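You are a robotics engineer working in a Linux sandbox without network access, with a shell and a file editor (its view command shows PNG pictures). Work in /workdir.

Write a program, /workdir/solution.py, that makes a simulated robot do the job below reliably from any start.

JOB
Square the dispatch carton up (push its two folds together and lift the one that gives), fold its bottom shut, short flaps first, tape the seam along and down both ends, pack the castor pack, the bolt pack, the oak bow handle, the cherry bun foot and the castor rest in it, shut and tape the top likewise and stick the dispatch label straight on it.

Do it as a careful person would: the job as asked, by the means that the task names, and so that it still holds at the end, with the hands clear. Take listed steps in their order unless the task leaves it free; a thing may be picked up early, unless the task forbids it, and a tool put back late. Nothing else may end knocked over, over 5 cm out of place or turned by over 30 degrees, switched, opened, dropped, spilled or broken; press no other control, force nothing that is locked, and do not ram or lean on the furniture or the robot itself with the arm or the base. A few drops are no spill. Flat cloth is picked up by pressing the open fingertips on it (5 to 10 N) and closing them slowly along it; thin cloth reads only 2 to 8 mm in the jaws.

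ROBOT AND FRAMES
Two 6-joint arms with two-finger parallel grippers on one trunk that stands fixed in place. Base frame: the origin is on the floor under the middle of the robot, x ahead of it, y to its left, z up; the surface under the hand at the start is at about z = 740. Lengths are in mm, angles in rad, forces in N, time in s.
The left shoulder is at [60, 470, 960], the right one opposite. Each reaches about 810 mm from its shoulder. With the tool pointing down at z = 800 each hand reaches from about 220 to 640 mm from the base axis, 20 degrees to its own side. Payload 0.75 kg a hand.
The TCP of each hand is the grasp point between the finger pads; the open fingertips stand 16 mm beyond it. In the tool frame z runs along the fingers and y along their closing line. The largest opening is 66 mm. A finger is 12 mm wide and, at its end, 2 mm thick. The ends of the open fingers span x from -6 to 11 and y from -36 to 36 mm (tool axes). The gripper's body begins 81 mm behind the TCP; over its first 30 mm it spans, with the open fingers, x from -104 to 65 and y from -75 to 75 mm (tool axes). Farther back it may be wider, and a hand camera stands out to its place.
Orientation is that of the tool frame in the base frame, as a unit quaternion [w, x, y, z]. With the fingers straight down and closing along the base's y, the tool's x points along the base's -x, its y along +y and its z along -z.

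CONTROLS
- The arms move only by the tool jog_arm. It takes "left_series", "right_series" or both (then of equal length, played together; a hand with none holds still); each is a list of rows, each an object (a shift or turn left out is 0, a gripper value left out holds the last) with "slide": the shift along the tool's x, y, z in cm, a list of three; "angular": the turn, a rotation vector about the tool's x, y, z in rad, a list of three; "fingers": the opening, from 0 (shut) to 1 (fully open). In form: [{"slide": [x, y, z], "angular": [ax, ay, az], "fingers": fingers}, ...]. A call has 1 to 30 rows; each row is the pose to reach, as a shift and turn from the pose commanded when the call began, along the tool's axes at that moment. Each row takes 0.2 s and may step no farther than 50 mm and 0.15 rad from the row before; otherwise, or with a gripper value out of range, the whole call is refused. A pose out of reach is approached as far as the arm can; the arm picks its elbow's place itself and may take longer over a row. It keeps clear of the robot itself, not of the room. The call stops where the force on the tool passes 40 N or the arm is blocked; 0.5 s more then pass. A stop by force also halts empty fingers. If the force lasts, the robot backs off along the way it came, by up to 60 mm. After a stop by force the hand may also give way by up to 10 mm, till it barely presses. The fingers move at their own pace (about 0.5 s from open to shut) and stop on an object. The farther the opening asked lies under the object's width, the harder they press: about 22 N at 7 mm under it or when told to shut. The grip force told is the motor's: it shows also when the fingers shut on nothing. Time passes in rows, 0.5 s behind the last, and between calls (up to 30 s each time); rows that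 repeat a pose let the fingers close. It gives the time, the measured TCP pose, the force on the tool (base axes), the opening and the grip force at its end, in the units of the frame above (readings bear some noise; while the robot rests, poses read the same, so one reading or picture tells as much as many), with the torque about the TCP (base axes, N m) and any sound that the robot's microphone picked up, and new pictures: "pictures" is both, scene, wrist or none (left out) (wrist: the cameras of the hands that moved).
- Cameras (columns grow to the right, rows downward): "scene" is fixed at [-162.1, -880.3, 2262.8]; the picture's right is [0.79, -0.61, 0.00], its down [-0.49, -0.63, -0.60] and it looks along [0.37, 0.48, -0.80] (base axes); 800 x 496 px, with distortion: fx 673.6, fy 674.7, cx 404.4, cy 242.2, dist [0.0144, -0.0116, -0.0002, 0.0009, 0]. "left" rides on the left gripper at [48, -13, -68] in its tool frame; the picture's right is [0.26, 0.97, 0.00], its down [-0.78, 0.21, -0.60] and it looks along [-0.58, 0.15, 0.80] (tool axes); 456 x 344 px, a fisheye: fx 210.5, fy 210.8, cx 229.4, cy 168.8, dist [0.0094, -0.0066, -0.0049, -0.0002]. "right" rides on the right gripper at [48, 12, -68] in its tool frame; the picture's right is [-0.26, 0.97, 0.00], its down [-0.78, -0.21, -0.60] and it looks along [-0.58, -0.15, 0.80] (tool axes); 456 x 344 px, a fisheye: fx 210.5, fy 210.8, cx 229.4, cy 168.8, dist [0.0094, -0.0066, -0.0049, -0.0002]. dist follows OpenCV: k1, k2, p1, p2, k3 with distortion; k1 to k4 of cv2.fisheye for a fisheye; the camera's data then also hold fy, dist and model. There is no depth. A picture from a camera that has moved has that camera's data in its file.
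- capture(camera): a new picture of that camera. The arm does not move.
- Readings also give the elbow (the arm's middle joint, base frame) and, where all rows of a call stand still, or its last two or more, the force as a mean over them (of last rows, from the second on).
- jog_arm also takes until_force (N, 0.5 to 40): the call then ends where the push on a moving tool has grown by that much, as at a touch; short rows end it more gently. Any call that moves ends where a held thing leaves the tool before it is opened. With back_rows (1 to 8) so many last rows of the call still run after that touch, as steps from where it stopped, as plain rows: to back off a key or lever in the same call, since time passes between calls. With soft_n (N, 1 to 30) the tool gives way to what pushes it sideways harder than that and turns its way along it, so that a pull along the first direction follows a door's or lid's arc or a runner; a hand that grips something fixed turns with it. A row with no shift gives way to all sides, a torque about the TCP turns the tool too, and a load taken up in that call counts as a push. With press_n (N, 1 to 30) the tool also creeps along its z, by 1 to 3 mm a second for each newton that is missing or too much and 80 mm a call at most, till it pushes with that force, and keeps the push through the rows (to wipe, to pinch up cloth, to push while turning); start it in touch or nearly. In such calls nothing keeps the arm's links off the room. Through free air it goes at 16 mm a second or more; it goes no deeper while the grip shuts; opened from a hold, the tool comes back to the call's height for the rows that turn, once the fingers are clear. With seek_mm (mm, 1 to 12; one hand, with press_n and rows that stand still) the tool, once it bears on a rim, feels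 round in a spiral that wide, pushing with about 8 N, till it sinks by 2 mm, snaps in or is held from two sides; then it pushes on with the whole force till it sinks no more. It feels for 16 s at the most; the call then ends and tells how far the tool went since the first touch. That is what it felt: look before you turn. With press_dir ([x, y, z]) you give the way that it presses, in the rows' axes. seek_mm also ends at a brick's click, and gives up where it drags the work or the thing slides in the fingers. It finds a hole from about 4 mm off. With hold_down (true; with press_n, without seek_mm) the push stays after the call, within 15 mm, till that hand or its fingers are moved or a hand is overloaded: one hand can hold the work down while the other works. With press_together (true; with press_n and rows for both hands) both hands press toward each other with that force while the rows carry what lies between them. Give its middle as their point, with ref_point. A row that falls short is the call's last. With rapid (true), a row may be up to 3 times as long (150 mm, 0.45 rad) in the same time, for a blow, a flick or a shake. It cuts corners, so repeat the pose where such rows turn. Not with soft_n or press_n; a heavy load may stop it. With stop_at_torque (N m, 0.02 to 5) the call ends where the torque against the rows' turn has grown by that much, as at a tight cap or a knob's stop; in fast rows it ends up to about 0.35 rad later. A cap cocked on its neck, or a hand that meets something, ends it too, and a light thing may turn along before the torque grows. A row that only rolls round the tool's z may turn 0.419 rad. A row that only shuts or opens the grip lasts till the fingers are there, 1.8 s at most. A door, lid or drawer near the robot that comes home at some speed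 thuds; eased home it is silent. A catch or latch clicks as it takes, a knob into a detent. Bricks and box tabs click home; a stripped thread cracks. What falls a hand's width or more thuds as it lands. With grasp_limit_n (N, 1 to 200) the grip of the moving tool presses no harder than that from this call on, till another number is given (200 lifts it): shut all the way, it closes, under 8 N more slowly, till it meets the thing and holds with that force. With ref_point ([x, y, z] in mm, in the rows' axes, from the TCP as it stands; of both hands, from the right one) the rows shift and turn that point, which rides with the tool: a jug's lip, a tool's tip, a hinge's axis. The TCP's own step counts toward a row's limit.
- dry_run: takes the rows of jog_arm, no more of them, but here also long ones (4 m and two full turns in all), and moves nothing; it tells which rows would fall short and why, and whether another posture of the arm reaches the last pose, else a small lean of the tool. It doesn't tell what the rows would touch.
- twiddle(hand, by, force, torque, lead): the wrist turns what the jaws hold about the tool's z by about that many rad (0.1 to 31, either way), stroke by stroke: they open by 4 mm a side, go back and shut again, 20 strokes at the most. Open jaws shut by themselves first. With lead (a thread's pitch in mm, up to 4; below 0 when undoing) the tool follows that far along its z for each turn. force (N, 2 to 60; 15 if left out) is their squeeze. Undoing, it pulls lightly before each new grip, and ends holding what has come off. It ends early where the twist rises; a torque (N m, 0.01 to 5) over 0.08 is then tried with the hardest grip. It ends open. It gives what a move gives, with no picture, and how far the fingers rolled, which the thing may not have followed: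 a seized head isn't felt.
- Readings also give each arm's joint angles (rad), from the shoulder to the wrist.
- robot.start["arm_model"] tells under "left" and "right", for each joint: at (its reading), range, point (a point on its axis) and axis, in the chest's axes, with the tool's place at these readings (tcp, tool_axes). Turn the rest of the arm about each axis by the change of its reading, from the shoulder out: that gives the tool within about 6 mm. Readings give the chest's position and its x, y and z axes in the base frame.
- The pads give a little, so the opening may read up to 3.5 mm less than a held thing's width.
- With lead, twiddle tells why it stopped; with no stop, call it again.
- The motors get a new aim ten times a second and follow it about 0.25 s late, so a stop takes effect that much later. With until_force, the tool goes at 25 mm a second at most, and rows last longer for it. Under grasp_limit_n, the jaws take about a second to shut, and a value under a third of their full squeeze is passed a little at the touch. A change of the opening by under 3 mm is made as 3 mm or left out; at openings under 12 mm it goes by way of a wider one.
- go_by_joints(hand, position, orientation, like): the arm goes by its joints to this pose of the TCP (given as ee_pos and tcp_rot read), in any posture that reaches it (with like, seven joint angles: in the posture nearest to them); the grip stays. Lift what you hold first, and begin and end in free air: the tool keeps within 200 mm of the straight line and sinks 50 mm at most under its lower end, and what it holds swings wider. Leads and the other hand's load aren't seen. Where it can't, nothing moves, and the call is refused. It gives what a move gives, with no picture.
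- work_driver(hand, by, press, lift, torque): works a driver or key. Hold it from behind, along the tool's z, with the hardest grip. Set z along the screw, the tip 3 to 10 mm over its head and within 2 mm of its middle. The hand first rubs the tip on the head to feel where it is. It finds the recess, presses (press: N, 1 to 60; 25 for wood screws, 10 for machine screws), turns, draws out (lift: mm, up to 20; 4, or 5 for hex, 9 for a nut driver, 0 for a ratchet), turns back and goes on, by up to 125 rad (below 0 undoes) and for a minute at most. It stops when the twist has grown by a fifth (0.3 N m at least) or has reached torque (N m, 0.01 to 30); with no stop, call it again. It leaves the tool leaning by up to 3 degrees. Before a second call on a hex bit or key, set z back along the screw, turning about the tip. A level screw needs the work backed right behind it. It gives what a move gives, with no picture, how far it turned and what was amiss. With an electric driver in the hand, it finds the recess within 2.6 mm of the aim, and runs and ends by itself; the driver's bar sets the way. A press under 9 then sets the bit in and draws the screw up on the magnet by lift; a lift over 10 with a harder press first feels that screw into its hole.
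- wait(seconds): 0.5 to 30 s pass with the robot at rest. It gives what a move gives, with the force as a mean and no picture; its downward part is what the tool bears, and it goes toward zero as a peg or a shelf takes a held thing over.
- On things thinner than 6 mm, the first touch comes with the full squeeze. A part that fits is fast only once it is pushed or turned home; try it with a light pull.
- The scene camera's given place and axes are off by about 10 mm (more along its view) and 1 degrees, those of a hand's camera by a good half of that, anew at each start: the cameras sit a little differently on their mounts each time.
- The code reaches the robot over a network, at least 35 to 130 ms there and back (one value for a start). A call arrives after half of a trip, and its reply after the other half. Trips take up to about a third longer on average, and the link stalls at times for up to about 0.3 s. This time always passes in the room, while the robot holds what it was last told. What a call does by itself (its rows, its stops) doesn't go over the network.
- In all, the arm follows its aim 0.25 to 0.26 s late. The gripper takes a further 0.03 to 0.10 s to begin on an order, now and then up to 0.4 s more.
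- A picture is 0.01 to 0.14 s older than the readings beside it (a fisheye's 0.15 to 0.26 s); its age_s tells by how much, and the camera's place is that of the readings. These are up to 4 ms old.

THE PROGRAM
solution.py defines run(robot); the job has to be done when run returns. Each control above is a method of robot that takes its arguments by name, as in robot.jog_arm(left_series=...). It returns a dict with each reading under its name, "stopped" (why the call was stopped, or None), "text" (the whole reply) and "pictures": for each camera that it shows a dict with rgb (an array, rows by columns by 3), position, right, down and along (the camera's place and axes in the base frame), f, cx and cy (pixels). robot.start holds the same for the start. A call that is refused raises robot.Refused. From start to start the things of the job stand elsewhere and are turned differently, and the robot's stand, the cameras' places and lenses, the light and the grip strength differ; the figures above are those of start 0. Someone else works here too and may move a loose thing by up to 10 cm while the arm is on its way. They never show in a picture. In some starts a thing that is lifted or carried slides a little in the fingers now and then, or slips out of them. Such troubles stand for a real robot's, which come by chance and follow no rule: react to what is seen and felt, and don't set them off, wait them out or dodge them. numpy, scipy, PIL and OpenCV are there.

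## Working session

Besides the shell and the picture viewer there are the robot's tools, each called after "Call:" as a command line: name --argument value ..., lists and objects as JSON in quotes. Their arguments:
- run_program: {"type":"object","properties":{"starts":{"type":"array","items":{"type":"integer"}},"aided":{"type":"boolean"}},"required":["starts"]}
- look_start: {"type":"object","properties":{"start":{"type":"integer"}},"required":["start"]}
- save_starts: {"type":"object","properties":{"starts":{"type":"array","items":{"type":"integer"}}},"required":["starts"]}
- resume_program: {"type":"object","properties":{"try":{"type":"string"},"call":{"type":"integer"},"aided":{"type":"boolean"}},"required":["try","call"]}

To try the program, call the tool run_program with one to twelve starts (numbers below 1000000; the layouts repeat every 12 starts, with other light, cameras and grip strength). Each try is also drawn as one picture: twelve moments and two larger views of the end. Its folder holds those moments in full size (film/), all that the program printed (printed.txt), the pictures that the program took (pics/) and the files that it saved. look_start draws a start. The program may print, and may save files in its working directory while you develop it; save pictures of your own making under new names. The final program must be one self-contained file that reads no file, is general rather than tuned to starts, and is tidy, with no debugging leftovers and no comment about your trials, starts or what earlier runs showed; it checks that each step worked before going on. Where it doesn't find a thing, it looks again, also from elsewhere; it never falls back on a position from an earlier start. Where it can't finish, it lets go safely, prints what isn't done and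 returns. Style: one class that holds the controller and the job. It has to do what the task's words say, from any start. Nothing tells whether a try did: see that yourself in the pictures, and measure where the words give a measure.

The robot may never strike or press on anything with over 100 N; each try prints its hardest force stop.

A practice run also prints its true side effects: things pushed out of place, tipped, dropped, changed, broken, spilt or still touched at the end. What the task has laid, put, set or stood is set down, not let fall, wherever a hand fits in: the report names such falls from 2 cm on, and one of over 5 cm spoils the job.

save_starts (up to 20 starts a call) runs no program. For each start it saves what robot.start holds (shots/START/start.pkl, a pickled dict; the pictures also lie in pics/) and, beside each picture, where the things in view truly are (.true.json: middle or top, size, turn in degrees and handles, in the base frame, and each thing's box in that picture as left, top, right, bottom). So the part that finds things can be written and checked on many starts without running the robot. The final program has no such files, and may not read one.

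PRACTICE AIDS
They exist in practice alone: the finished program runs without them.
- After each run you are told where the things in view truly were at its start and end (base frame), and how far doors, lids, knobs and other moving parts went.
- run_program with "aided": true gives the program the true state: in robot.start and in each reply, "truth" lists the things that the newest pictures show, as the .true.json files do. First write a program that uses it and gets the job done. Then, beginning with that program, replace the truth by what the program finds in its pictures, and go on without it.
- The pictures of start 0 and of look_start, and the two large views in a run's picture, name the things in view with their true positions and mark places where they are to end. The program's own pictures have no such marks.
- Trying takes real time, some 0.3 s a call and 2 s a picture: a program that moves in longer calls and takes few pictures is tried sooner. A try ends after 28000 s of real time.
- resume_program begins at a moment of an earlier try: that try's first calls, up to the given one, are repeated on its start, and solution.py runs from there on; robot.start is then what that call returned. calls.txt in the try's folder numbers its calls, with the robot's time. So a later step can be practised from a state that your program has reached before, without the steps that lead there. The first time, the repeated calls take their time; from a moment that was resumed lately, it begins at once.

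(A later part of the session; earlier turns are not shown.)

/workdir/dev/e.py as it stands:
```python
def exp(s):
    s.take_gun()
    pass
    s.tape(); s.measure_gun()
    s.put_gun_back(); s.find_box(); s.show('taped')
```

```bash
cd /workdir && ls dev && wc -l dev/p?.py dev/e0.py dev/e.py dev/zdev.py dev/mock.py && cat dev/p0.py
```

```text
L
core.py
e.py
e0.py
e1.py
e_full.py
e_gun.py
e_tape.py
film.py
fit1.py
fit2.py
fitk.py
last.py
lg
lib.py
mk.sh
mock.py
mont.py
p0.py
p1.py
p2.py
p3.py
p4.py
p5.py
p6.py
rec.py
resume.txt
scan.py
vlib.py
zdev.py
  423 dev/p0.py
  250 dev/p1.py
  161 dev/p2.py
   71 dev/p3.py
  124 dev/p4.py
  121 dev/p5.py
  150 dev/p6.py
   22 dev/e0.py
    5 dev/e.py
   85 dev/zdev.py
   44 dev/mock.py
 1456 total
"""Square up, tape, pack, close and label a dispatch carton with two soft arms."""
from typing import NamedTuple

import cv2
import numpy as np
from scipy.ndimage import gaussian_filter, map_coordinates
from scipy.optimize import least_squares
from scipy.spatial.transform import Rotation


# ---------------------------------------------------------------- geometry (mm, degrees)

def vec(*a):
    return np.array(a, float)


def norm(v):
    return float(np.linalg.norm(v))


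def unit(v):
    return np.asarray(v, float) / norm(v)


def sind(d):
    return np.sin(np.radians(d))


def cosd(d):
    return np.cos(np.radians(d))


def wrap(a, period=360.0):
    return (a + period / 2) % period - period / 2


def heading(v):
    return float(np.degrees(np.arctan2(v[1], v[0])))


def rot(v):
    """Rotation matrix of a rotation vector in radians."""
    return cv2.Rodrigues(np.asarray(v, float))[0]


def rotvec(R):
    return Rotation.from_matrix(R).as_rotvec()


def Rx(d):
    return rot([np.radians(d), 0, 0])


def Ry(d):
    return rot([0, np.radians(d), 0])


def Rz(d):
    return rot([0, 0, np.radians(d)])


def axes(z, y):
    """Orientation with this z axis and its y axis as near to y as can be."""
    z = unit(z)
    y = unit(y - z * np.dot(y, z))
    return np.column_stack([np.cross(y, z), y, z])


X, Y, Z = np.eye(3)
DOWN = axes(-Z, Y)
TABLE = 740.0


def leaning(head, lean, roll=0):
    """Tool tipped from straight down toward a heading; at roll 0 its camera is underneath."""
    return Rz(head) @ Ry(-lean) @ DOWN @ Rz(roll)


# ---------------------------------------------------------------- the arms

HANDS = ("left", "right")
SIDE = {"left": 1, "right": -1}
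UPPER_ARM, FOREARM, HAND, ELBOW_BEND, TIP = 305.9, 300.0, 200.0, 0.1965, 16.0
FULL_OPEN = 66.0
JOINT_LOW = vec(-3.054, -1.815, 0.3, -3.054, -1.833, -3.054)
JOINT_HIGH = vec(3.054, 1.222, 3.107, 3.054, 2.199, 3.054)
STIFFNESS = vec(72, 250, 227, 70, 160, 22)                  # N m / rad
FRICTION = np.radians([0.25, 0.6, 0.58, 0.25, 0.18, 0.4])   # lag behind the command
SAG = np.radians([0, 0.13, 0.15, 0.85, 0.5, 0])             # per N m of own weight
FLEX = np.radians([0, 0, 0, 1.1, 0.5, 0])                   # per N m, unseen by the motors
HAND_OUTLINE = np.array([(x, y * s, z) for s in (-1, 1) for x, y, z in (
    (0, 36, 16), (0, 45, -35), (0, 75, -81), (0, 75, -115), (-104, 25, -81), (-104, 25, -125),
    (65, 25, -65), (65, 25, -110), (0, 35, -200))], float)


def shoulder(hand):
    return vec(60, 470 * SIDE[hand], 960)


def forward(hand, q):
    """TCP, tool axes, Jacobian (m, rad) and the joint torques of the arm's own weight."""
    s, base = -SIDE[hand], shoulder(hand)
    waist = rot([0, 0, s * q[0]])
    elbow = base + waist @ rot([0, q[1] + ELBOW_BEND, 0])[:, 2] * UPPER_ARM
    fore = waist @ rot([0, q[1] + q[2], 0])
    wrist = elbow + fore[:, 2] * FOREARM
    rolled = fore @ rot([0, 0, s * q[3]])
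    bent = rolled @ rot([0, q[4], 0])
    R = bent @ rot([0, 0, s * q[5]])
    p = wrist + HAND * R[:, 2]
    axis = np.array([s * Z, waist[:, 1], waist[:, 1], s * fore[:, 2], rolled[:, 1], s * R[:, 2]])
    pivot = np.array([base, base, elbow, wrist, wrist, wrist])
    lever = np.cross(axis, p - pivot) / 1000
    weight = np.zeros(6)
    for newton, place, n in ((8, (base + elbow) / 2, 2), (9, (elbow + wrist) / 2, 3),
                             (9, wrist + 70 * R[:, 2], 6)):
        arm = (place - pivot[:n]) / 1000
        weight[:n] -= newton * (axis[:n, 0] * arm[:, 1] - axis[:n, 1] * arm[:, 0])
    return p, R, np.hstack([lever, axis]).T, weight


def inverse(hand, p, R):
    """Joint angles of both wrist postures; none when the pose is out of reach."""
    s = -SIDE[hand]
    w = p - HAND * R[:, 2] - shoulder(hand)
    d = norm(w)
    if not 60 < d < UPPER_ARM + FOREARM - 0.5:
        return []
    yaw, pitch = np.arctan2(w[1], w[0]), np.arctan2(np.hypot(w[0], w[1]), w[2])
    a = pitch - np.arccos((UPPER_ARM ** 2 + d * d - FOREARM ** 2) / (2 * UPPER_ARM * d))
    b = pitch + np.arccos((FOREARM ** 2 + d * d - UPPER_ARM ** 2) / (2 * FOREARM * d))
    M = (rot([0, 0, yaw]) @ rot([0, b, 0])).T @ R
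    bend = np.arccos(np.clip(M[2, 2], -1, 1))
    roll, spin = np.arctan2(M[1, 2], M[0, 2]), np.arctan2(M[2, 1], -M[2, 0])
    return [vec(s * yaw, a - ELBOW_BEND, b - a + ELBOW_BEND, s * wrap(roll + k, 2 * np.pi),
                sign * bend, s * wrap(spin + k, 2 * np.pi)) for sign, k in ((1, 0), (-1, np.pi))]


def joint_margin(q):
    return float(np.min(np.minimum(q - JOINT_LOW, JOINT_HIGH - q)))


def gap(points, place, bulk):
    """How far points stay from a block on the table: half length, half width and height."""
    return np.max(np.abs((points - vec(*place[:2], TABLE)) @ Rz(place[2])) - bulk, 1).min()


def at_tip(p, R, *rest):
    """Waypoint that puts the fingertips, not the TCP, at p."""
    return (p - TIP * R[:, 2], R, *rest)


# ---------------------------------------------------------------- pictures

def project(cam, points):
    """Pixels of points in a fisheye picture; cam holds the lens, the place p and the axes R."""
    c = (np.asarray(points, float) - cam["p"]) @ cam["R"]
    r = np.hypot(c[..., 0], c[..., 1]) + 1e-9
    t = np.minimum(np.arctan2(r, c[..., 2]), 1.5)
    k, t2 = cam["dist"], t * t
    s = np.where(t < 1.3, t * (1 + t2 * (k[0] + t2 * (k[1] + t2 * (k[2] + t2 * k[3])))), 2 * t) / r
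    return np.stack([cam["f"] * s * c[..., 0] + cam["cx"], cam["fy"] * s * c[..., 1] + cam["cy"]], -1)


def sample(image, uv, order=1):
    return map_coordinates(image, [uv[..., 1], uv[..., 0]], order=order, cval=0)


def edge_points(edges, spacing):
    """Points, directions and outward normals along edges (from, to, outward)."""
    rows = []
    for a, b, out in edges:
        n = max(2, round(norm(b - a) / spacing))
        rows += [(a + (b - a) * (k + 0.5) / n, unit(b - a), out) for k in range(n)]
    return tuple(np.array(rows).transpose(1, 0, 2))


def edge_normals(cam, P, T, N):
    u = project(cam, P)
    t = project(cam, P + T) - u
    n = np.stack([-t[..., 1], t[..., 0]], -1) / (np.linalg.norm(t, axis=-1, keepdims=True) + 1e-9)
    return u, n * np.sign(((project(cam, P + N) - u) * n).sum(-1, keepdims=True))


def find_edges(cam, image, mask, P, T, N, reach, least=12):
    """Where the image falls off most steeply, within reach pixels across each edge point."""
    u, n = edge_normals(cam, P, T, N)
    s = np.arange(-reach - 1.5, reach + 1.6, 0.5)
    uv = u[:, None] + s[None, :, None] * n[:, None]
    v, m = sample(image, uv), sample(mask, uv, 0) > 0
    fall = (v[:, :-4] - v[:, 4:]) * (m[:, :-4] & m[:, 4:])
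    s = s[2:-2]
    k = np.clip((fall * (1 - 0.3 * (s / reach) ** 2)).argmax(1), 1, len(s) - 2)
    a, b, c = (fall[np.arange(len(k)), k + d] for d in (-1, 0, 1))
    shift = s[k] + np.clip(0.25 * (a - c) / np.minimum(a - 2 * b + c, -1e-6), -0.5, 0.5)
    seen = m[:, m.shape[1] // 2]
    return u + shift[:, None] * n, n, seen & (b > least) & (a > 0) & (c > 0), seen


def fill(cam, solids, grow=0):
    """Mask of convex solids, each given by its corners."""
    mask = np.zeros(cam["rgb"].shape[:2], np.uint8)
    k = np.linspace(0, 1, 5)[:, None, None, None]
    for corners in solids:
        corners = np.asarray(corners, float)
        uv = project(cam, corners[None, None] * k + corners[None, :, None] * (1 - k)).reshape(-1, 2)
        cv2.fillConvexPoly(mask, cv2.convexHull(np.round(uv * 8).astype(np.int32)), 1, shift=3)
    return cv2.dilate(mask, np.ones((2 * grow + 1,) * 2, np.uint8)) > 0


def nudged(cam, x):
    """The camera shifted by x[:3] mm and turned by x[3:] mrad."""
    return dict(cam, p=cam["p"] + x[:3], R=rot(x[3:] / 1000) @ cam["R"])


def grid(*ranges):
    return np.stack(np.meshgrid(*ranges, indexing="ij"), -1).reshape(-1, len(ranges))


def contrast(cam, image, mask, P, T, N, step):
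    """Mean fall of the image across edge points; P may hold many guesses at once."""
    u, n = edge_normals(cam, P, T, N)
    a, b = u - step * n, u + step * n
    return ((sample(image, a) - sample(image, b)) * sample(mask, a, 0) * sample(mask, b, 0)).mean(-1)


def resect(cam, image, mask, model, reaches, spread):
    """Camera pose that lays a model's edges on the picture, its information matrix, and the
    share of the edge points in view that agree."""
    P, T, N = model
    x = np.zeros(6)
    for reach in reaches:
        U, n, ok, seen = find_edges(nudged(cam, x), image, mask, P, T, N, reach)
        fit = least_squares(
            lambda x: np.r_[((project(nudged(cam, x), P[ok]) - U[ok]) * n[ok]).sum(1), x / spread * reach / 6],
            x, loss="cauchy", f_scale=reach / 5, max_nfev=15)
        x = fit.x
    J = fit.jac[:-6]
    return nudged(cam, x), J.T @ J, np.sum(np.abs(fit.fun[:-6]) < 1) / max(seen.sum(), 40)


def tinted(rgb, tint, blur=0.6):
    """A picture's channels mixed so that one colour stands out."""
    return gaussian_filter(rgb @ vec(*tint), blur)


def outline(cam, solids, spacing):
    """Points on the silhouette of convex solids: the weights that mix the solids' corners into
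    them, their directions and their outward normals."""
    def seen(points):
        local = (points - cam["p"]) @ facing
        return local[:, :2] / np.maximum(local[:, 2:], 1)

    corners, first, hulls, rows = np.vstack(solids), 0, [], []
    facing = axes(corners.mean(0) - cam["p"], cam["R"][:, 1])
    for solid in solids:
        hull = first + cv2.convexHull(seen(solid).astype(np.float32), returnPoints=False)[:, 0]
        first += len(solid)
        ring = seen(corners[hull])
        out = (np.roll(ring, -1, 0) - ring) @ [[0, -1], [1, 0]]
        out /= np.linalg.norm(out, axis=1, keepdims=True) + 1e-9
        hulls.append((out, (out * ring).sum(1)))
        for a, b, normal in zip(hull, np.roll(hull, -1), out):
            n = round(norm(corners[b] - corners[a]) / spacing)
            rows += [(a, b, (k + 0.5) / n, *normal) for k in range(n)]
    rows = np.array(rows)
    A, B = np.eye(first)[rows[:, :2].astype(int).T]
    W, N = A + rows[:, 2:3] * (B - A), rows[:, 3:] @ facing[:, :2].T
    free = np.all([(seen(W @ corners + N * step) @ out.T > limit).any(1)
                   for out, limit in hulls for step in (0.2, 5)], 0)
    T = (B - A) @ corners
    return W[free], (T / np.linalg.norm(T, axis=1, keepdims=True))[free], N[free]


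def search(cams, model, x, tint, span, turns):
    """Shift and turn a model (x begins with x, y and turn) till its silhouette roughly fits."""
    shifts = grid(*[np.linspace(-span, span, 13)] * 2, [0])
    images = [tinted(cam["rgb"], tint, 1 + span / 40) for cam in cams]
    best = []
    for turn in turns:
        solids, score = model(x + turn * np.eye(len(x))[2]), 0
        for cam, image in zip(cams, images):
            W, T, N = outline(cam, solids, 6 + span / 5)
            score += contrast(cam, np.minimum(image, 110), cam["mask"], W @ np.vstack(solids) + shifts[:, None],
                              T, N, 2 + span / 15)
        best.append((score.max(), *shifts[score.argmax(), :2], turn))
    return x + np.r_[max(best)[1:], np.zeros(len(x) - 3)]


def fit(cams, model, x, tint, spread, reaches=(8, 4, 3), spacing=7):
    """Parameters that lay a model's silhouette on the pictures, and the share that agrees."""
    images, start = [tinted(cam["rgb"], tint) for cam in cams], x
    for reach in reaches:
        solids, found, count = model(x), [], 0
        for cam, image in zip(cams, images):
            W, T, N = outline(cam, solids, spacing)
            U, n, ok, seen = find_edges(cam, image, cam["mask"], W @ np.vstack(solids), T, N, reach)
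            found.append((cam, W[ok], U[ok], n[ok]))
            count += max(seen.sum(), len(W) / 3)

        def misses(x, found=found):
            corners = np.vstack(model(x))
            return np.concatenate([((project(cam, W @ corners) - U) * n).sum(1) for cam, W, U, n in found])

        x = least_squares(lambda x: np.r_[misses(x), (x - start) / spread], x, loss="cauchy",
                          f_scale=reach / 3, max_nfev=10).x
    return x, np.sum(np.abs(misses(x)) < 2) / count


# ---------------------------------------------------------------- the things

LENGTH, WIDTH, HEIGHT, FLAP, BOARD = 240.0, 170.0, 101.0, 85.0, 3.5
REACH = 136.0                       # from the walls' middle to the edge of a straight flap
CENTRE_HEIGHT = {0: 53.0, 90: 88.5, 180: REACH, 270: 88.5}      # by the roll about the seam
TAN = (1, 0, -1)
VIEWS = ((320, 170, 1130, 0), (300, 170, 1010, -70), (350, 90, 1040, -45), (500, 220, 1030, -10),
         (430, 290, 960, 10), (460, 280, 1000, 85), (290, 240, 1150, 105))     # eye and heading
MIDDLE = vec(390, -10, 90)          # x, y and heading of the seam where the carton is turned over
BENCH = vec(425, -75, 135)          # and where it is taped


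def block(a, b, c):
    return grid([-a / 2, a / 2], [-b / 2, b / 2], [0, c])


def lathe(*rings):
    return np.array([(r * cosd(a), r * sind(a), z) for r, z in rings for a in range(0, 360, 15)])


def lying(shape, x, height=TABLE):
    return [solid @ Rz(x[2]).T + vec(x[0], x[1], height) for solid in shape]


class Item(NamedTuple):
    """A thing to pack: its solids and colour, its place in the carton (along, across, up from the
    floor), and how the hand leans along the seam so that it stays between the short flaps."""
    name: str
    shape: list
    tint: tuple
    place: tuple
    lean: float = 12

    @property
    def size(self):
        return np.ptp(np.vstack(self.shape), axis=0)

    @property
    def round(self):
        return self.size[0] < 1.2 * self.size[1]


# Tall things stay in the middle, since the short flaps dip into both ends when they are creased.
ITEMS = (Item("castor pack", [block(85, 45, 34)], (-0.7, 1.4, -0.7), (0, -60, 0)),
         Item("bolt pack", [block(75, 48, 30)], (-1, 0, 1), (-6, 2, 0)),
         Item("oak bow handle", [block(110, 14, 12) + 18 * Z, *(block(16, 16, 18) + s * X for s in (-40, 40))],
              TAN, (0, 56, 0)),
         Item("cherry bun foot", [lathe((20, 0), (27, 10), (27, 20), (22, 38))], (1.3, -2, 0.7), (0, 0, 30)),
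         Item("castor rest", [lathe((25, 0), (24, 19))], (0.25, 0.25, 0), (68, 0, 0), -15))
FLOOR = 7.5

# The tape gun about the place where it is gripped: ahead, toward the roll's side, and across.
GUN = [lathe((53.8, -22), (53.8, 28.5)) + vec(75, 26, 0), block(127, 19, 34) + vec(-49.5, 0, -17)]
ROLLER = vec(180, -33, 0)
GUN_OUTLINE = np.array([(u, v, w) for u, v in ((191, -44), (75, 79), (130, 27), (20, 27), (-115, 0))
                        for w in (-29, 29)], float)
LABEL, LABEL_HEIGHT, WHITE = vec(114, 76), 815.0, (0, 0, 0.5)


def gun_solids(x):
    return lying(GUN, x, TABLE + 29)


def label_solids(x):
    return lying([block(*LABEL, 0.5)], x, LABEL_HEIGHT)


def finger_edges():
    edges = []
    for s in (-1, 1):
        edges += [(vec(-1, 33 * s, 16), vec(7, 33 * s, 16), Z)] * 4
        edges += [(vec(-3, 33 * s, 16), vec(-12, 33 * s, -34), -X),
                  (vec(8, 35 * s, 16), vec(20, 46 * s, -34), vec(1, s, 0))]
    return edge_points(edges, 2.6)


def finger_solids(opening):
    rings = [(17, -4, 9, 3), (-40, -14, 24, 17), (-52, -16, 28, 40), (-85, -20, 28, 40)]
    return [[(x, s * (opening / 2 + y), z) for z, x0, x1, thick in pair for x in (x0, x1) for y in (0, thick)]
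            for s in (-1, 1) for pair in zip(rings, rings[1:])]


def flat_edges():
    """Outline of the flat carton about the middle of the wall that it lies on."""
    edges = [(vec(-45, 120, 3.5), vec(45, 120, 3.5), Y), (vec(-45, -290, 12), vec(45, -290, 12), -Y)]
    for s in (-1, 1):
        edges += [(vec(136 * s, -285, 13.5), vec(136 * s, -55, 13.5), s * X),
                  (vec(136 * s, -42, 3.5), vec(136 * s, 115, 3.5), s * X),
                  (vec(55 * s, 118, 3.5), vec(131 * s, 118, 3.5), Y),
                  (vec(55 * s, -288, 13.5), vec(131 * s, -288, 13.5), -Y)]
    return edge_points(edges, 7)


def carton(x, roll, bends):
    """Solids of the opened carton. x holds x, y, the seam's heading and the angle by which it is
    racked; bends holds the angles of the short and long flaps, of the bottom and of the top."""
    solids = [block(LENGTH + 2 * BOARD, WIDTH + 2 * BOARD, HEIGHT) - HEIGHT / 2 * Z]
    for end, (short, long) in zip((-1, 1), bends):
        flaps = (block(BOARD, WIDTH - 4, FLAP) @ Ry(short) + vec((LENGTH + BOARD) / 2, 0, 47),
                 block(LENGTH - 4, BOARD, FLAP) @ Rx(-long) + vec(0, (WIDTH + BOARD) / 2, 51))
        solids += [flap * (side, side, end) for flap in flaps for side in (-1, 1)]
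    shape = Rz(x[2]) @ Rx(roll) @ (np.eye(3) + sind(x[3]) * np.outer(X, Y))
    return [solid @ shape.T + vec(x[0], x[1], TABLE + CENTRE_HEIGHT[roll]) for solid in solids]


def placed(model, p, R):
    P, T, N = model
    return P @ R.T + p, T @ R.T, N @ R.T


class Trouble(Exception):
    """A step could not be done."""
```

```bash
cd /workdir && cat dev/p1.py dev/p2.py
```

```text
class CartonJob:
    """The controller of both arms and the job that they do."""

    def __init__(self, robot):
        self.robot = robot
        self.now = dict(robot.start)
        self.offset = {h: np.zeros(6) for h in HANDS}     # joint zeros, rad
        self.mount = {h: np.zeros(6) for h in HANDS}      # camera mount errors, mm and mrad
        self.lead = {h: np.zeros(6) for h in HANDS}       # friction that is being made up for
        self.trim = {h: np.zeros(6) for h in HANDS}
        self.load = {h: None for h in HANDS}              # weight in N and its place in the tool
        self.carried = {h: [] for h in HANDS}             # outline of the load, in the tool
        self.contact = {h: np.zeros(3) for h in HANDS}    # where in the tool a push acts
        self.box = vec(440, -40, 90)                      # x, y and heading of the carton's seam
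        self.rack = 0.0                                   # by how much it is out of square
        self.roll = None                                  # about the seam; 0 is upright, None flat
        self.bends = np.zeros((2, 2))                     # bottom and top: short and long flaps
        self.spots = {}                                   # where the items were last seen
        self.lens, self.sent, self.plan, self.goal = {}, {}, {}, {}
        for h in HANDS:
            self.lens[h] = self.as_view(h, robot.start["pictures"][h])
            self.take_as_is(h)
        self.init_job()

    # ------------------------------------------------------------ readings

    def read_pose(self, h):
        w, x, y, z = self.now[h + "_tcp_rot"]
        return vec(*self.now[h + "_ee_pos"]), Rotation.from_quat([x, y, z, w]).as_matrix()

    def read_joints(self, h):
        told = np.delete(vec(*self.now[h + "_joint angles"]), 2)
        return self.nearest(h, *self.read_pose(h), told, strict=False)

    def joints(self, h):
        q = self.read_joints(h)
        return q + self.offset[h] + FLEX * forward(h, q)[3]

    def pose(self, h):
        """Where the TCP truly is."""
        return forward(h, self.joints(h))[:2]

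    def tip(self, h):
        p, R = self.pose(h)
        return p + TIP * R[:, 2]

    def width(self, h):
        return float(self.now[h + "_grip_width"])

    def force(self, h):
        return vec(*self.now[h + "_force"])

    @property
    def rim(self):
        """Height of the standing carton's upper flaps when they are shut."""
        return CENTRE_HEIGHT[self.roll] + 51

    @property
    def solids(self):
        return carton(np.r_[self.box, self.rack], self.roll, self.bends)

    @property
    def bulk(self):
        """Half length, half width and height of the room that the carton takes."""
        if self.roll is None:
            return np.zeros(3)
        return np.abs((np.vstack(self.solids) - vec(*self.box[:2], TABLE)) @ Rz(self.box[2])).max(0)

    # ------------------------------------------------------------ motion

    @staticmethod
    def nearest(h, p, R, q, strict=True):
        found = [q + wrap(k - q, 2 * np.pi) for k in inverse(h, p, R)]
        if found:
            return min(found, key=lambda k: np.abs(k - q).sum())
        if strict:
            raise Trouble(f"the {h} hand cannot reach {np.round(p)}")
        return q

    def take_as_is(self, h):
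        """After a stop the robot holds the measured pose: plan on from there."""
        q = self.read_joints(h)
        self.sent[h] = forward(h, q - SAG * forward(h, q)[3])[:2]
        self.plan[h] = self.joints(h)
        opening = self.goal[h][2] if h in self.goal else FULL_OPEN
        self.goal[h] = (*self.pose(h), opening, np.zeros(3))
        self.lead[h] = np.zeros(6)

    def command(self, h, q, push):
        """The pose to ask for so that the soft joints come to q and the tool pushes so."""
        _, R, J, weight = forward(h, q)
        self.lead[h] = np.clip(self.lead[h] + 3 * (q - self.plan[h]), -FRICTION, FRICTION)
        self.plan[h] = q
        wrench = np.r_[push, np.cross(R @ self.contact[h], push) / 1000]
        if self.load[h]:
            newton, place = self.load[h]
            wrench = wrench + newton * np.r_[Z, np.cross(R @ place, Z) / 1000]
        q = q - self.offset[h] - (FLEX + SAG) * weight + J.T @ wrench / STIFFNESS
        q = np.clip(q + self.lead[h] + self.trim[h], JOINT_LOW + 0.02, JOINT_HIGH - 0.02)
        return forward(h, q)[:2]

    def call(self, name, **args):
        reply = getattr(self.robot, name)(**args)
        self.now.update(reply)
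        return reply

    def play(self, paths, hold=0, **options):
        """Run rows (p, R, opening, push) of true poses; tells whether they ran to the end."""
        count = max(len(path) for path in paths.values()) + hold
        solved = {}
        for h, path in paths.items():
            q, solved[h] = self.plan[h], []
            for way in path + path[-1:] * (count - len(path)):
                q = self.nearest(h, way[0], way[1], q)
                if joint_margin(q - self.offset[h]) < -0.03:
                    raise Trouble(f"the {h} arm cannot turn far enough at {np.round(way[0])}")
                solved[h].append((q, way))
        rows = {h: [] for h in paths}
        last = {h: self.sent[h] for h in paths}
        for k in range(count):
            poses = {h: self.command(h, solved[h][k][0], solved[h][k][1][3]) for h in paths}
            n = max(self.steps(last[h], poses[h], 49, 0.148) for h in paths)
            for h in paths:
                self.goal[h] = solved[h][k][1]
                rows[h] += [(*self.between(last[h], poses[h], (i + 1) / n), self.goal[h][2])
                            for i in range(n)]
            last = poses
        for k in range(0, len(next(iter(rows.values()))), 30):
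            series = {}
            for h in paths:
                p0, R0 = self.sent[h]
                series[h + "_series"] = [
                    {"slide": (R0.T @ (p - p0) / 10).tolist(), "angular": rotvec(R0.T @ R).tolist(),
                     "fingers": float(np.clip(g / FULL_OPEN, 0, 1))} for p, R, g in rows[h][k:k + 30]]
            reply = self.call("jog_arm", **series, **options)
            for h in paths:
                self.sent[h] = rows[h][k:k + 30][-1][:2]
            if reply["stopped"]:
                for h in paths:
                    self.take_as_is(h)
                return False
        return True

    @staticmethod
    def steps(a, b, shift, turn):
        return max(1, int(np.ceil(max(norm(b[0] - a[0]) / shift, norm(rotvec(b[1] @ a[1].T)) / turn))))

    @staticmethod
    def between(a, b, k):
        return a[0] + k * (b[0] - a[0]), rot(k * rotvec(b[1] @ a[1].T)) @ a[1]

    def move(self, ways, step=36, **options):
        """Straight lines through waypoints (p, R, opening, push); the hands keep in step.
        An opening that is left out stays as it is, a push that is left out is none."""
        paths, last = {h: [] for h in ways}, {h: self.goal[h] for h in ways}
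        for k in range(max(len(w) for w in ways.values())):
            ahead = {}
            for h, w in ways.items():
                p, R, g, push = (*w[min(k, len(w) - 1)], None, None)[:4]
                ahead[h] = (vec(*p), R, last[h][2] if g is None else g,
                            np.zeros(3) if push is None else vec(*push))
            n = max(max(self.steps(last[h], ahead[h], step, min(0.12, step / 150)),
                        int(norm(ahead[h][3] - last[h][3]) * 2 / step)) for h in ways)
            for h, (_, _, g, push) in ahead.items():
                paths[h] += [(*self.between(last[h], ahead[h], i / n), g,
                              last[h][3] + (push - last[h][3]) * i / n) for i in range(1, n + 1)]
            last = ahead
        return self.play(paths, **options)

    def make_up(self, h, along=(1, 1, 0)):
        """Add what the hand has fallen short of its goal to all further commands."""
        miss = (self.goal[h][0] - self.pose(h)[0]) * along / 1000
        self.trim[h] += np.linalg.lstsq(forward(h, self.plan[h])[2], np.r_[miss, 0, 0, 0], rcond=0.02)[0]

    def posture(self, h, ways):
        """How well the arm can run through poses, and the joint angles to begin with."""
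        best = (-9.0, None)
        for first in inverse(h, *ways[0][:2]):
            q, margin = first, 0.25
            for way in ways:
                reached = self.nearest(h, way[0], way[1], q, strict=False)
                margin, q = min(margin, joint_margin(reached - self.offset[h]) - 9 * (reached is q)), reached
            merit = margin - 0.03 * np.abs(first - self.plan[h]).max() - 0.02 * abs(first[3])
            best = max(best, (merit, first), key=lambda b: b[0])
        return best

    def clearance(self, h, postures):
        """How far a hand and what it carries stay from the carton and the things on the table."""
        shape = np.vstack([HAND_OUTLINE, *self.carried[h]])
        points = np.vstack([p + shape @ R.T for p, R, _, _ in (forward(h, q) for q in postures)])
        return min(gap(points, self.box, self.bulk), points[:, 2].min() - TABLE - 65)

    def swing(self, ways, **options):
        """Go through free air, along lines of the joints that arch over what is in the way,
        to each hand's first waypoint, in the posture that suits the further ones."""
        arcs, n = {}, 1
        for h, way in ways.items():
            start, end = self.plan[h], self.posture(h, way)[1]
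            if end is None or joint_margin(end) < 0:
                raise Trouble(f"the {h} hand cannot reach {np.round(way[0][0])}")
            wanted = min(25, self.clearance(h, (start, end)) - 3)
            for arch in np.arange(0, 0.61, 0.1):
                def arc(k, start=start, end=end, arch=arch):
                    return start + (end - start) * k - vec(0, arch, 0, 0, 0, 0) * np.sin(np.pi * k)
                if self.clearance(h, map(arc, np.linspace(0, 1, 16))) > wanted:
                    break
            probe = [forward(h, arc(k / 8)) for k in range(9)]
            n = max(n, int(np.abs(end - start).max() / 0.2) + 1,
                    *(-(-self.steps(a, b, 44 / 20, 0.135 / 20) * 8 // 20) for a, b in zip(probe, probe[1:])))
            arcs[h] = arc, (*way[0], self.goal[h][2])[2]
        return self.play({h: [(*forward(h, arc(k / n))[:2], opening, np.zeros(3)) for k in range(1, n + 1)]
                          for h, (arc, opening) in arcs.items()}, **options)

    def grip(self, openings, rows=3, **options):
        return self.play({h: [(*self.goal[h][:2], g, self.goal[h][3])] * rows
                          for h, g in openings.items()}, **options)

    def jump(self, h, p, R):
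        """The robot's own joint move, which also makes the commanded pose known."""
        q = self.posture(h, [(p, R)])[1]
        self.sent[h] = self.command(h, q, np.zeros(3))
        self.goal[h] = (p, R, self.goal[h][2], np.zeros(3))
        x, y, z, w = Rotation.from_matrix(self.sent[h][1]).as_quat().tolist()
        reply = self.call("go_by_joints", hand=h, position=self.sent[h][0].tolist(),
                          orientation=[w, x, y, z], like=np.insert(q, 2, 0).tolist())
        if reply["stopped"]:
            self.take_as_is(h)

    # ------------------------------------------------------------ cameras

    def as_view(self, h, picture):
        p, R = self.read_pose(h)
        view = {k: picture[k] for k in ("rgb", "f", "fy", "cx", "cy", "dist")}
        looks = np.array([picture["right"], picture["down"], picture["along"]], float).T
        u, _, w = np.linalg.svd(R.T @ looks)
        q = self.read_joints(h)
        view.update(hand=h, q=q + FLEX * forward(h, q)[3], opening=self.width(h),
                    seat=(R.T @ (vec(*picture["position"]) - p), u @ w))
        return view

    def look(self, h):
        return self.as_view(h, self.call("capture", camera=h)["pictures"][h])

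    def view_pose(self, h, target, eye, head, up=10):
        """Tool pose that has the camera at eye, with target a little over the picture's middle
        and the picture's lower edge toward the heading."""
        place, looks = self.lens[h]["seat"]
        R = axes(target - eye, Rz(head) @ X) @ Rx(-up) @ looks.T
        return eye - R @ place, R

    def seat(self, view, mount=None):
        """The camera in its tool's frame."""
        cam = dict(view, p=view["seat"][0], R=view["seat"][1])
        return nudged(cam, self.mount[view["hand"]] if mount is None else mount)

    def camera(self, view, offset=None, mount=None):
        """The camera in the base frame."""
        h = view["hand"]
        p, R = forward(h, view["q"] + (self.offset[h] if offset is None else offset))[:2]
        cam = self.seat(view, mount)
        return dict(cam, p=p + R @ cam["p"], R=R @ cam["R"])

    def clear_part(self, view):
        """The part of a picture that is inside the lens circle and not behind the fingers."""
        v, u = np.indices(view["rgb"].shape[:2])
        lit = np.hypot(u - view["cx"], v - view["cy"]) < 1.04 * view["f"]
        return (lit & ~fill(self.seat(view), finger_solids(view["opening"]), 3)).astype(float)

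    # ------------------------------------------------------------ calibration

    def find_fingers(self, views):
        """Camera place in the tool, from the open fingers, which stay dark in all pictures."""
        image = -gaussian_filter(np.max([v["rgb"][..., 0] for v in views], 0).astype(float), 0.6)
        cam, (P, T, N), mask = self.seat(views[0], np.zeros(6)), finger_edges(), np.ones_like(image)
        shifts = grid(*[np.arange(-16, 16.1, 2)] * 3)
        best = shifts[contrast(cam, image, mask, P[::3] - shifts[:, None], T[::3], N[::3], 3).argmax()]
        return resect(nudged(cam, np.r_[best, 0, 0, 0]), image, mask, (P, T, N), (6, 4, 2),
                      vec(5, 5, 5, 10, 10, 10))

    def find_flat(self, view):
        """Rough x, y and turn of the flat carton anywhere on the table."""
        cam, image, mask = self.camera(view), tinted(view["rgb"], TAN), self.clear_part(view)
        image = gaussian_filter(np.clip(image, 0, 110), 3)
        spots = grid(np.arange(250, 650, 12), np.arange(-200, 280, 12), [TABLE])
        best = []
        for turn in range(-48, 49, 6):
            P, T, N = placed([a[::3] for a in flat_edges()], 0, Rz(turn))
            score = contrast(cam, image, mask, P + spots[:, None], T, N, 6)
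            best.append((score.max(), *spots[score.argmax()][:2], turn))
        return vec(*max(best)[1:])

    def sight_flat(self, view, flat):
        """The camera's pose as the flat carton shows it, in the carton's frame."""
        cam, image, mask = self.camera(view), tinted(view["rgb"], TAN), self.clear_part(view)
        C = Rz(flat[2])
        cam.update(p=C.T @ (cam["p"] - vec(*flat[:2], TABLE)), R=C.T @ cam["R"])
        P, T, N = (a[::2] for a in flat_edges())
        turns = grid(*[np.arange(-175, 176, 35)] * 3)
        turned = np.einsum("kji,nj->kni", Rotation.from_rotvec(turns / 1000).as_matrix(), P - cam["p"])
        score = contrast(cam, gaussian_filter(np.clip(image, 0, 110), 2), mask, turned + cam["p"], T, N, 5)
        return max((resect(nudged(cam, np.r_[0, 0, 0, turns[k]]), image, mask, flat_edges(),
                           (12, 8, 4, 3), vec(15, 15, 15, 50, 50, 50)) for k in np.argsort(-score)[:3]),
                   key=lambda sight: sight[2])

    def adjust(self, fingers, sights, flat):
        """Joint zeros, camera mounts and the carton's place that suit all sightings best."""
        def whiten(information, spread):
            covariance = np.linalg.inv(information + 1e-6 * np.eye(6)) + np.diag(spread ** 2)
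            return np.linalg.inv(np.linalg.cholesky(covariance))

        def miss(cam, seen, p=0, C=np.eye(3)):
            return np.r_[C.T @ (cam["p"] - p) - seen["p"], rotvec(C.T @ cam["R"] @ seen["R"].T) * 1000]

        tips = {h: whiten(fingers[h][1], vec(0.7, 0.7, 0.7, 4, 4, 4)) for h in HANDS}
        weights = [whiten(sight[1], vec(2, 2, 2, 5, 5, 5)) for sight in sights]
        spread = np.tile(np.r_[np.radians([1.5, 1.2, 1.2, 3, 3, 3]) * 1000, 5, 5, 5, 10, 10, 10], 2)

        def errors(x):
            own = dict(zip(HANDS, x[:24].reshape(2, 2, 6)))
            out = [x[:24] / spread, (x[24:] - flat) / 500]
            out += [tips[h] @ miss(self.seat(fingers[h][0], own[h][1]), fingers[h][0]) for h in HANDS]
            for (seen, _, _), weight in zip(sights, weights):
                zeros, mount = own[seen["hand"]]
                out.append(weight @ miss(self.camera(seen, zeros / 1000, mount), seen,
                                        vec(*x[24:26], TABLE), Rz(x[26])))
            return np.concatenate(out)

        start = np.concatenate([np.r_[self.offset[h] * 1000, self.mount[h]] for h in HANDS] + [flat])
        fit = least_squares(errors, start, loss="soft_l1", f_scale=2, max_nfev=8, diff_step=None)
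        for h, (zeros, mount) in zip(HANDS, fit.x[:24].reshape(2, 2, 6)):
            self.offset[h], self.mount[h] = zeros / 1000, mount
        return fit.x[24:], np.abs(fit.fun[39:]).reshape(-1, 6).max(1)

    def calibrate_from(self, views):
        fingers = {h: self.find_fingers([v for v in views if v["hand"] == h]) for h in HANDS}
        flat, _ = self.adjust(fingers, [], np.zeros(3))
        flat, sights, misfit = self.find_flat(views[0]), [], [np.inf]
        for view in views:
            sight = self.sight_flat(view, flat)
            if sight[2] > 0.6:
                sights.append(sight)
                flat, misfit = self.adjust(fingers, sights, flat)
        if any(sum(s[0]["hand"] == h for s in sights) < 3 for h in HANDS) or np.median(misfit) > 3:
            return None
        return flat

    def calibrate(self):
        """Look at the flat carton from several sides: that gives its place and the arms' errors."""
        for h in HANDS:
            try:
                self.jump(h, self.pose(h)[0] + 30 * Z, DOWN)
            except self.robot.Refused:
                pass
        target = vec(440, -40, TABLE)
        for higher in (0, 25, -20):
            views = []
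            for pair in zip(VIEWS, VIEWS[::-1]):
                self.swing({h: [self.view_pose(h, target, vec(x, y * SIDE[h], z + higher), head * SIDE[h])]
                            for h, (x, y, z, head) in zip(HANDS, pair)}, hold=1)
                views += [self.look(h) for h in HANDS]
                if len(views) == 2:
                    flat = self.find_flat(views[0])
                    target = vec(*flat[:2], TABLE) - 85 * Rz(flat[2]) @ Y
            flat = self.calibrate_from(views)
            if flat is not None:
                return flat
        raise Trouble("the flat carton was not found")


    # ------------------------------------------------------------ looking

    def sight(self, h):
        view = self.look(h)
        return dict(self.camera(view), mask=self.clear_part(view))

    def peek(self, target, eyes, up=15):
        """Pictures of a target from each hand's eye point, with the hand turned as suits its arm."""
        def pose(h):
            poses = [self.view_pose(h, target, eyes[h], head, up) for head in range(-135, 136, 15)]
            return max(poses, key=lambda pose: self.posture(h, [pose])[0] - 0.1 * pose[1][2, 2] + min(
                0, gap(pose[0] + HAND_OUTLINE @ pose[1].T, self.box, self.bulk) - 40) / 50)

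        self.swing({h: [(*pose(h), self.goal[h][2] if len(self.carried[h]) else FULL_OPEN)] for h in eyes}, hold=1)
        return [self.sight(h) for h in eyes]

    def fit_box(self, cams, far=True):
        """Bring what is known of the carton's pose into line with pictures; tells how well it fits."""
        def model(x):
            return carton(x, self.roll, self.bends)

        best = (np.r_[self.box, self.rack], 0)
        for span, turn in ((30, 8), (120, 32))[:1 + far]:
            x = np.r_[self.box, self.rack]
            x = search(cams, model, x, TAN, span, np.linspace(-turn, turn, 9))
            x = search(cams, model, x, TAN, 18, (-4, -2, 0, 2, 4))
            loose = 0.1 if self.bends[0, 1] > 80 else 10
            best = max(best, fit(cams, model, x, TAN, vec(30, 30, 10, loose)), key=lambda b: b[1])
            if best[1] > 0.7:
                break
        self.showfit(cams, model, best)
        if best[1] > 0.5:
            self.box, self.rack = best[0][:3], best[0][3]
        return best[1] > 0.5

    def find_box(self, hands=HANDS):
        for back, side, high in ((70, 200, 170), (20, 260, 120), (120, 240, 200)):
            top = vec(*self.box[:2], TABLE + self.bulk[2])
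            eyes = {h: top + vec(-back, side * SIDE[h], high) for h in hands}
            if self.fit_box(self.peek(top - self.bulk[2] / 2 * Z, eyes)):
                return
        raise Trouble("the carton is not where and how it should be")
```

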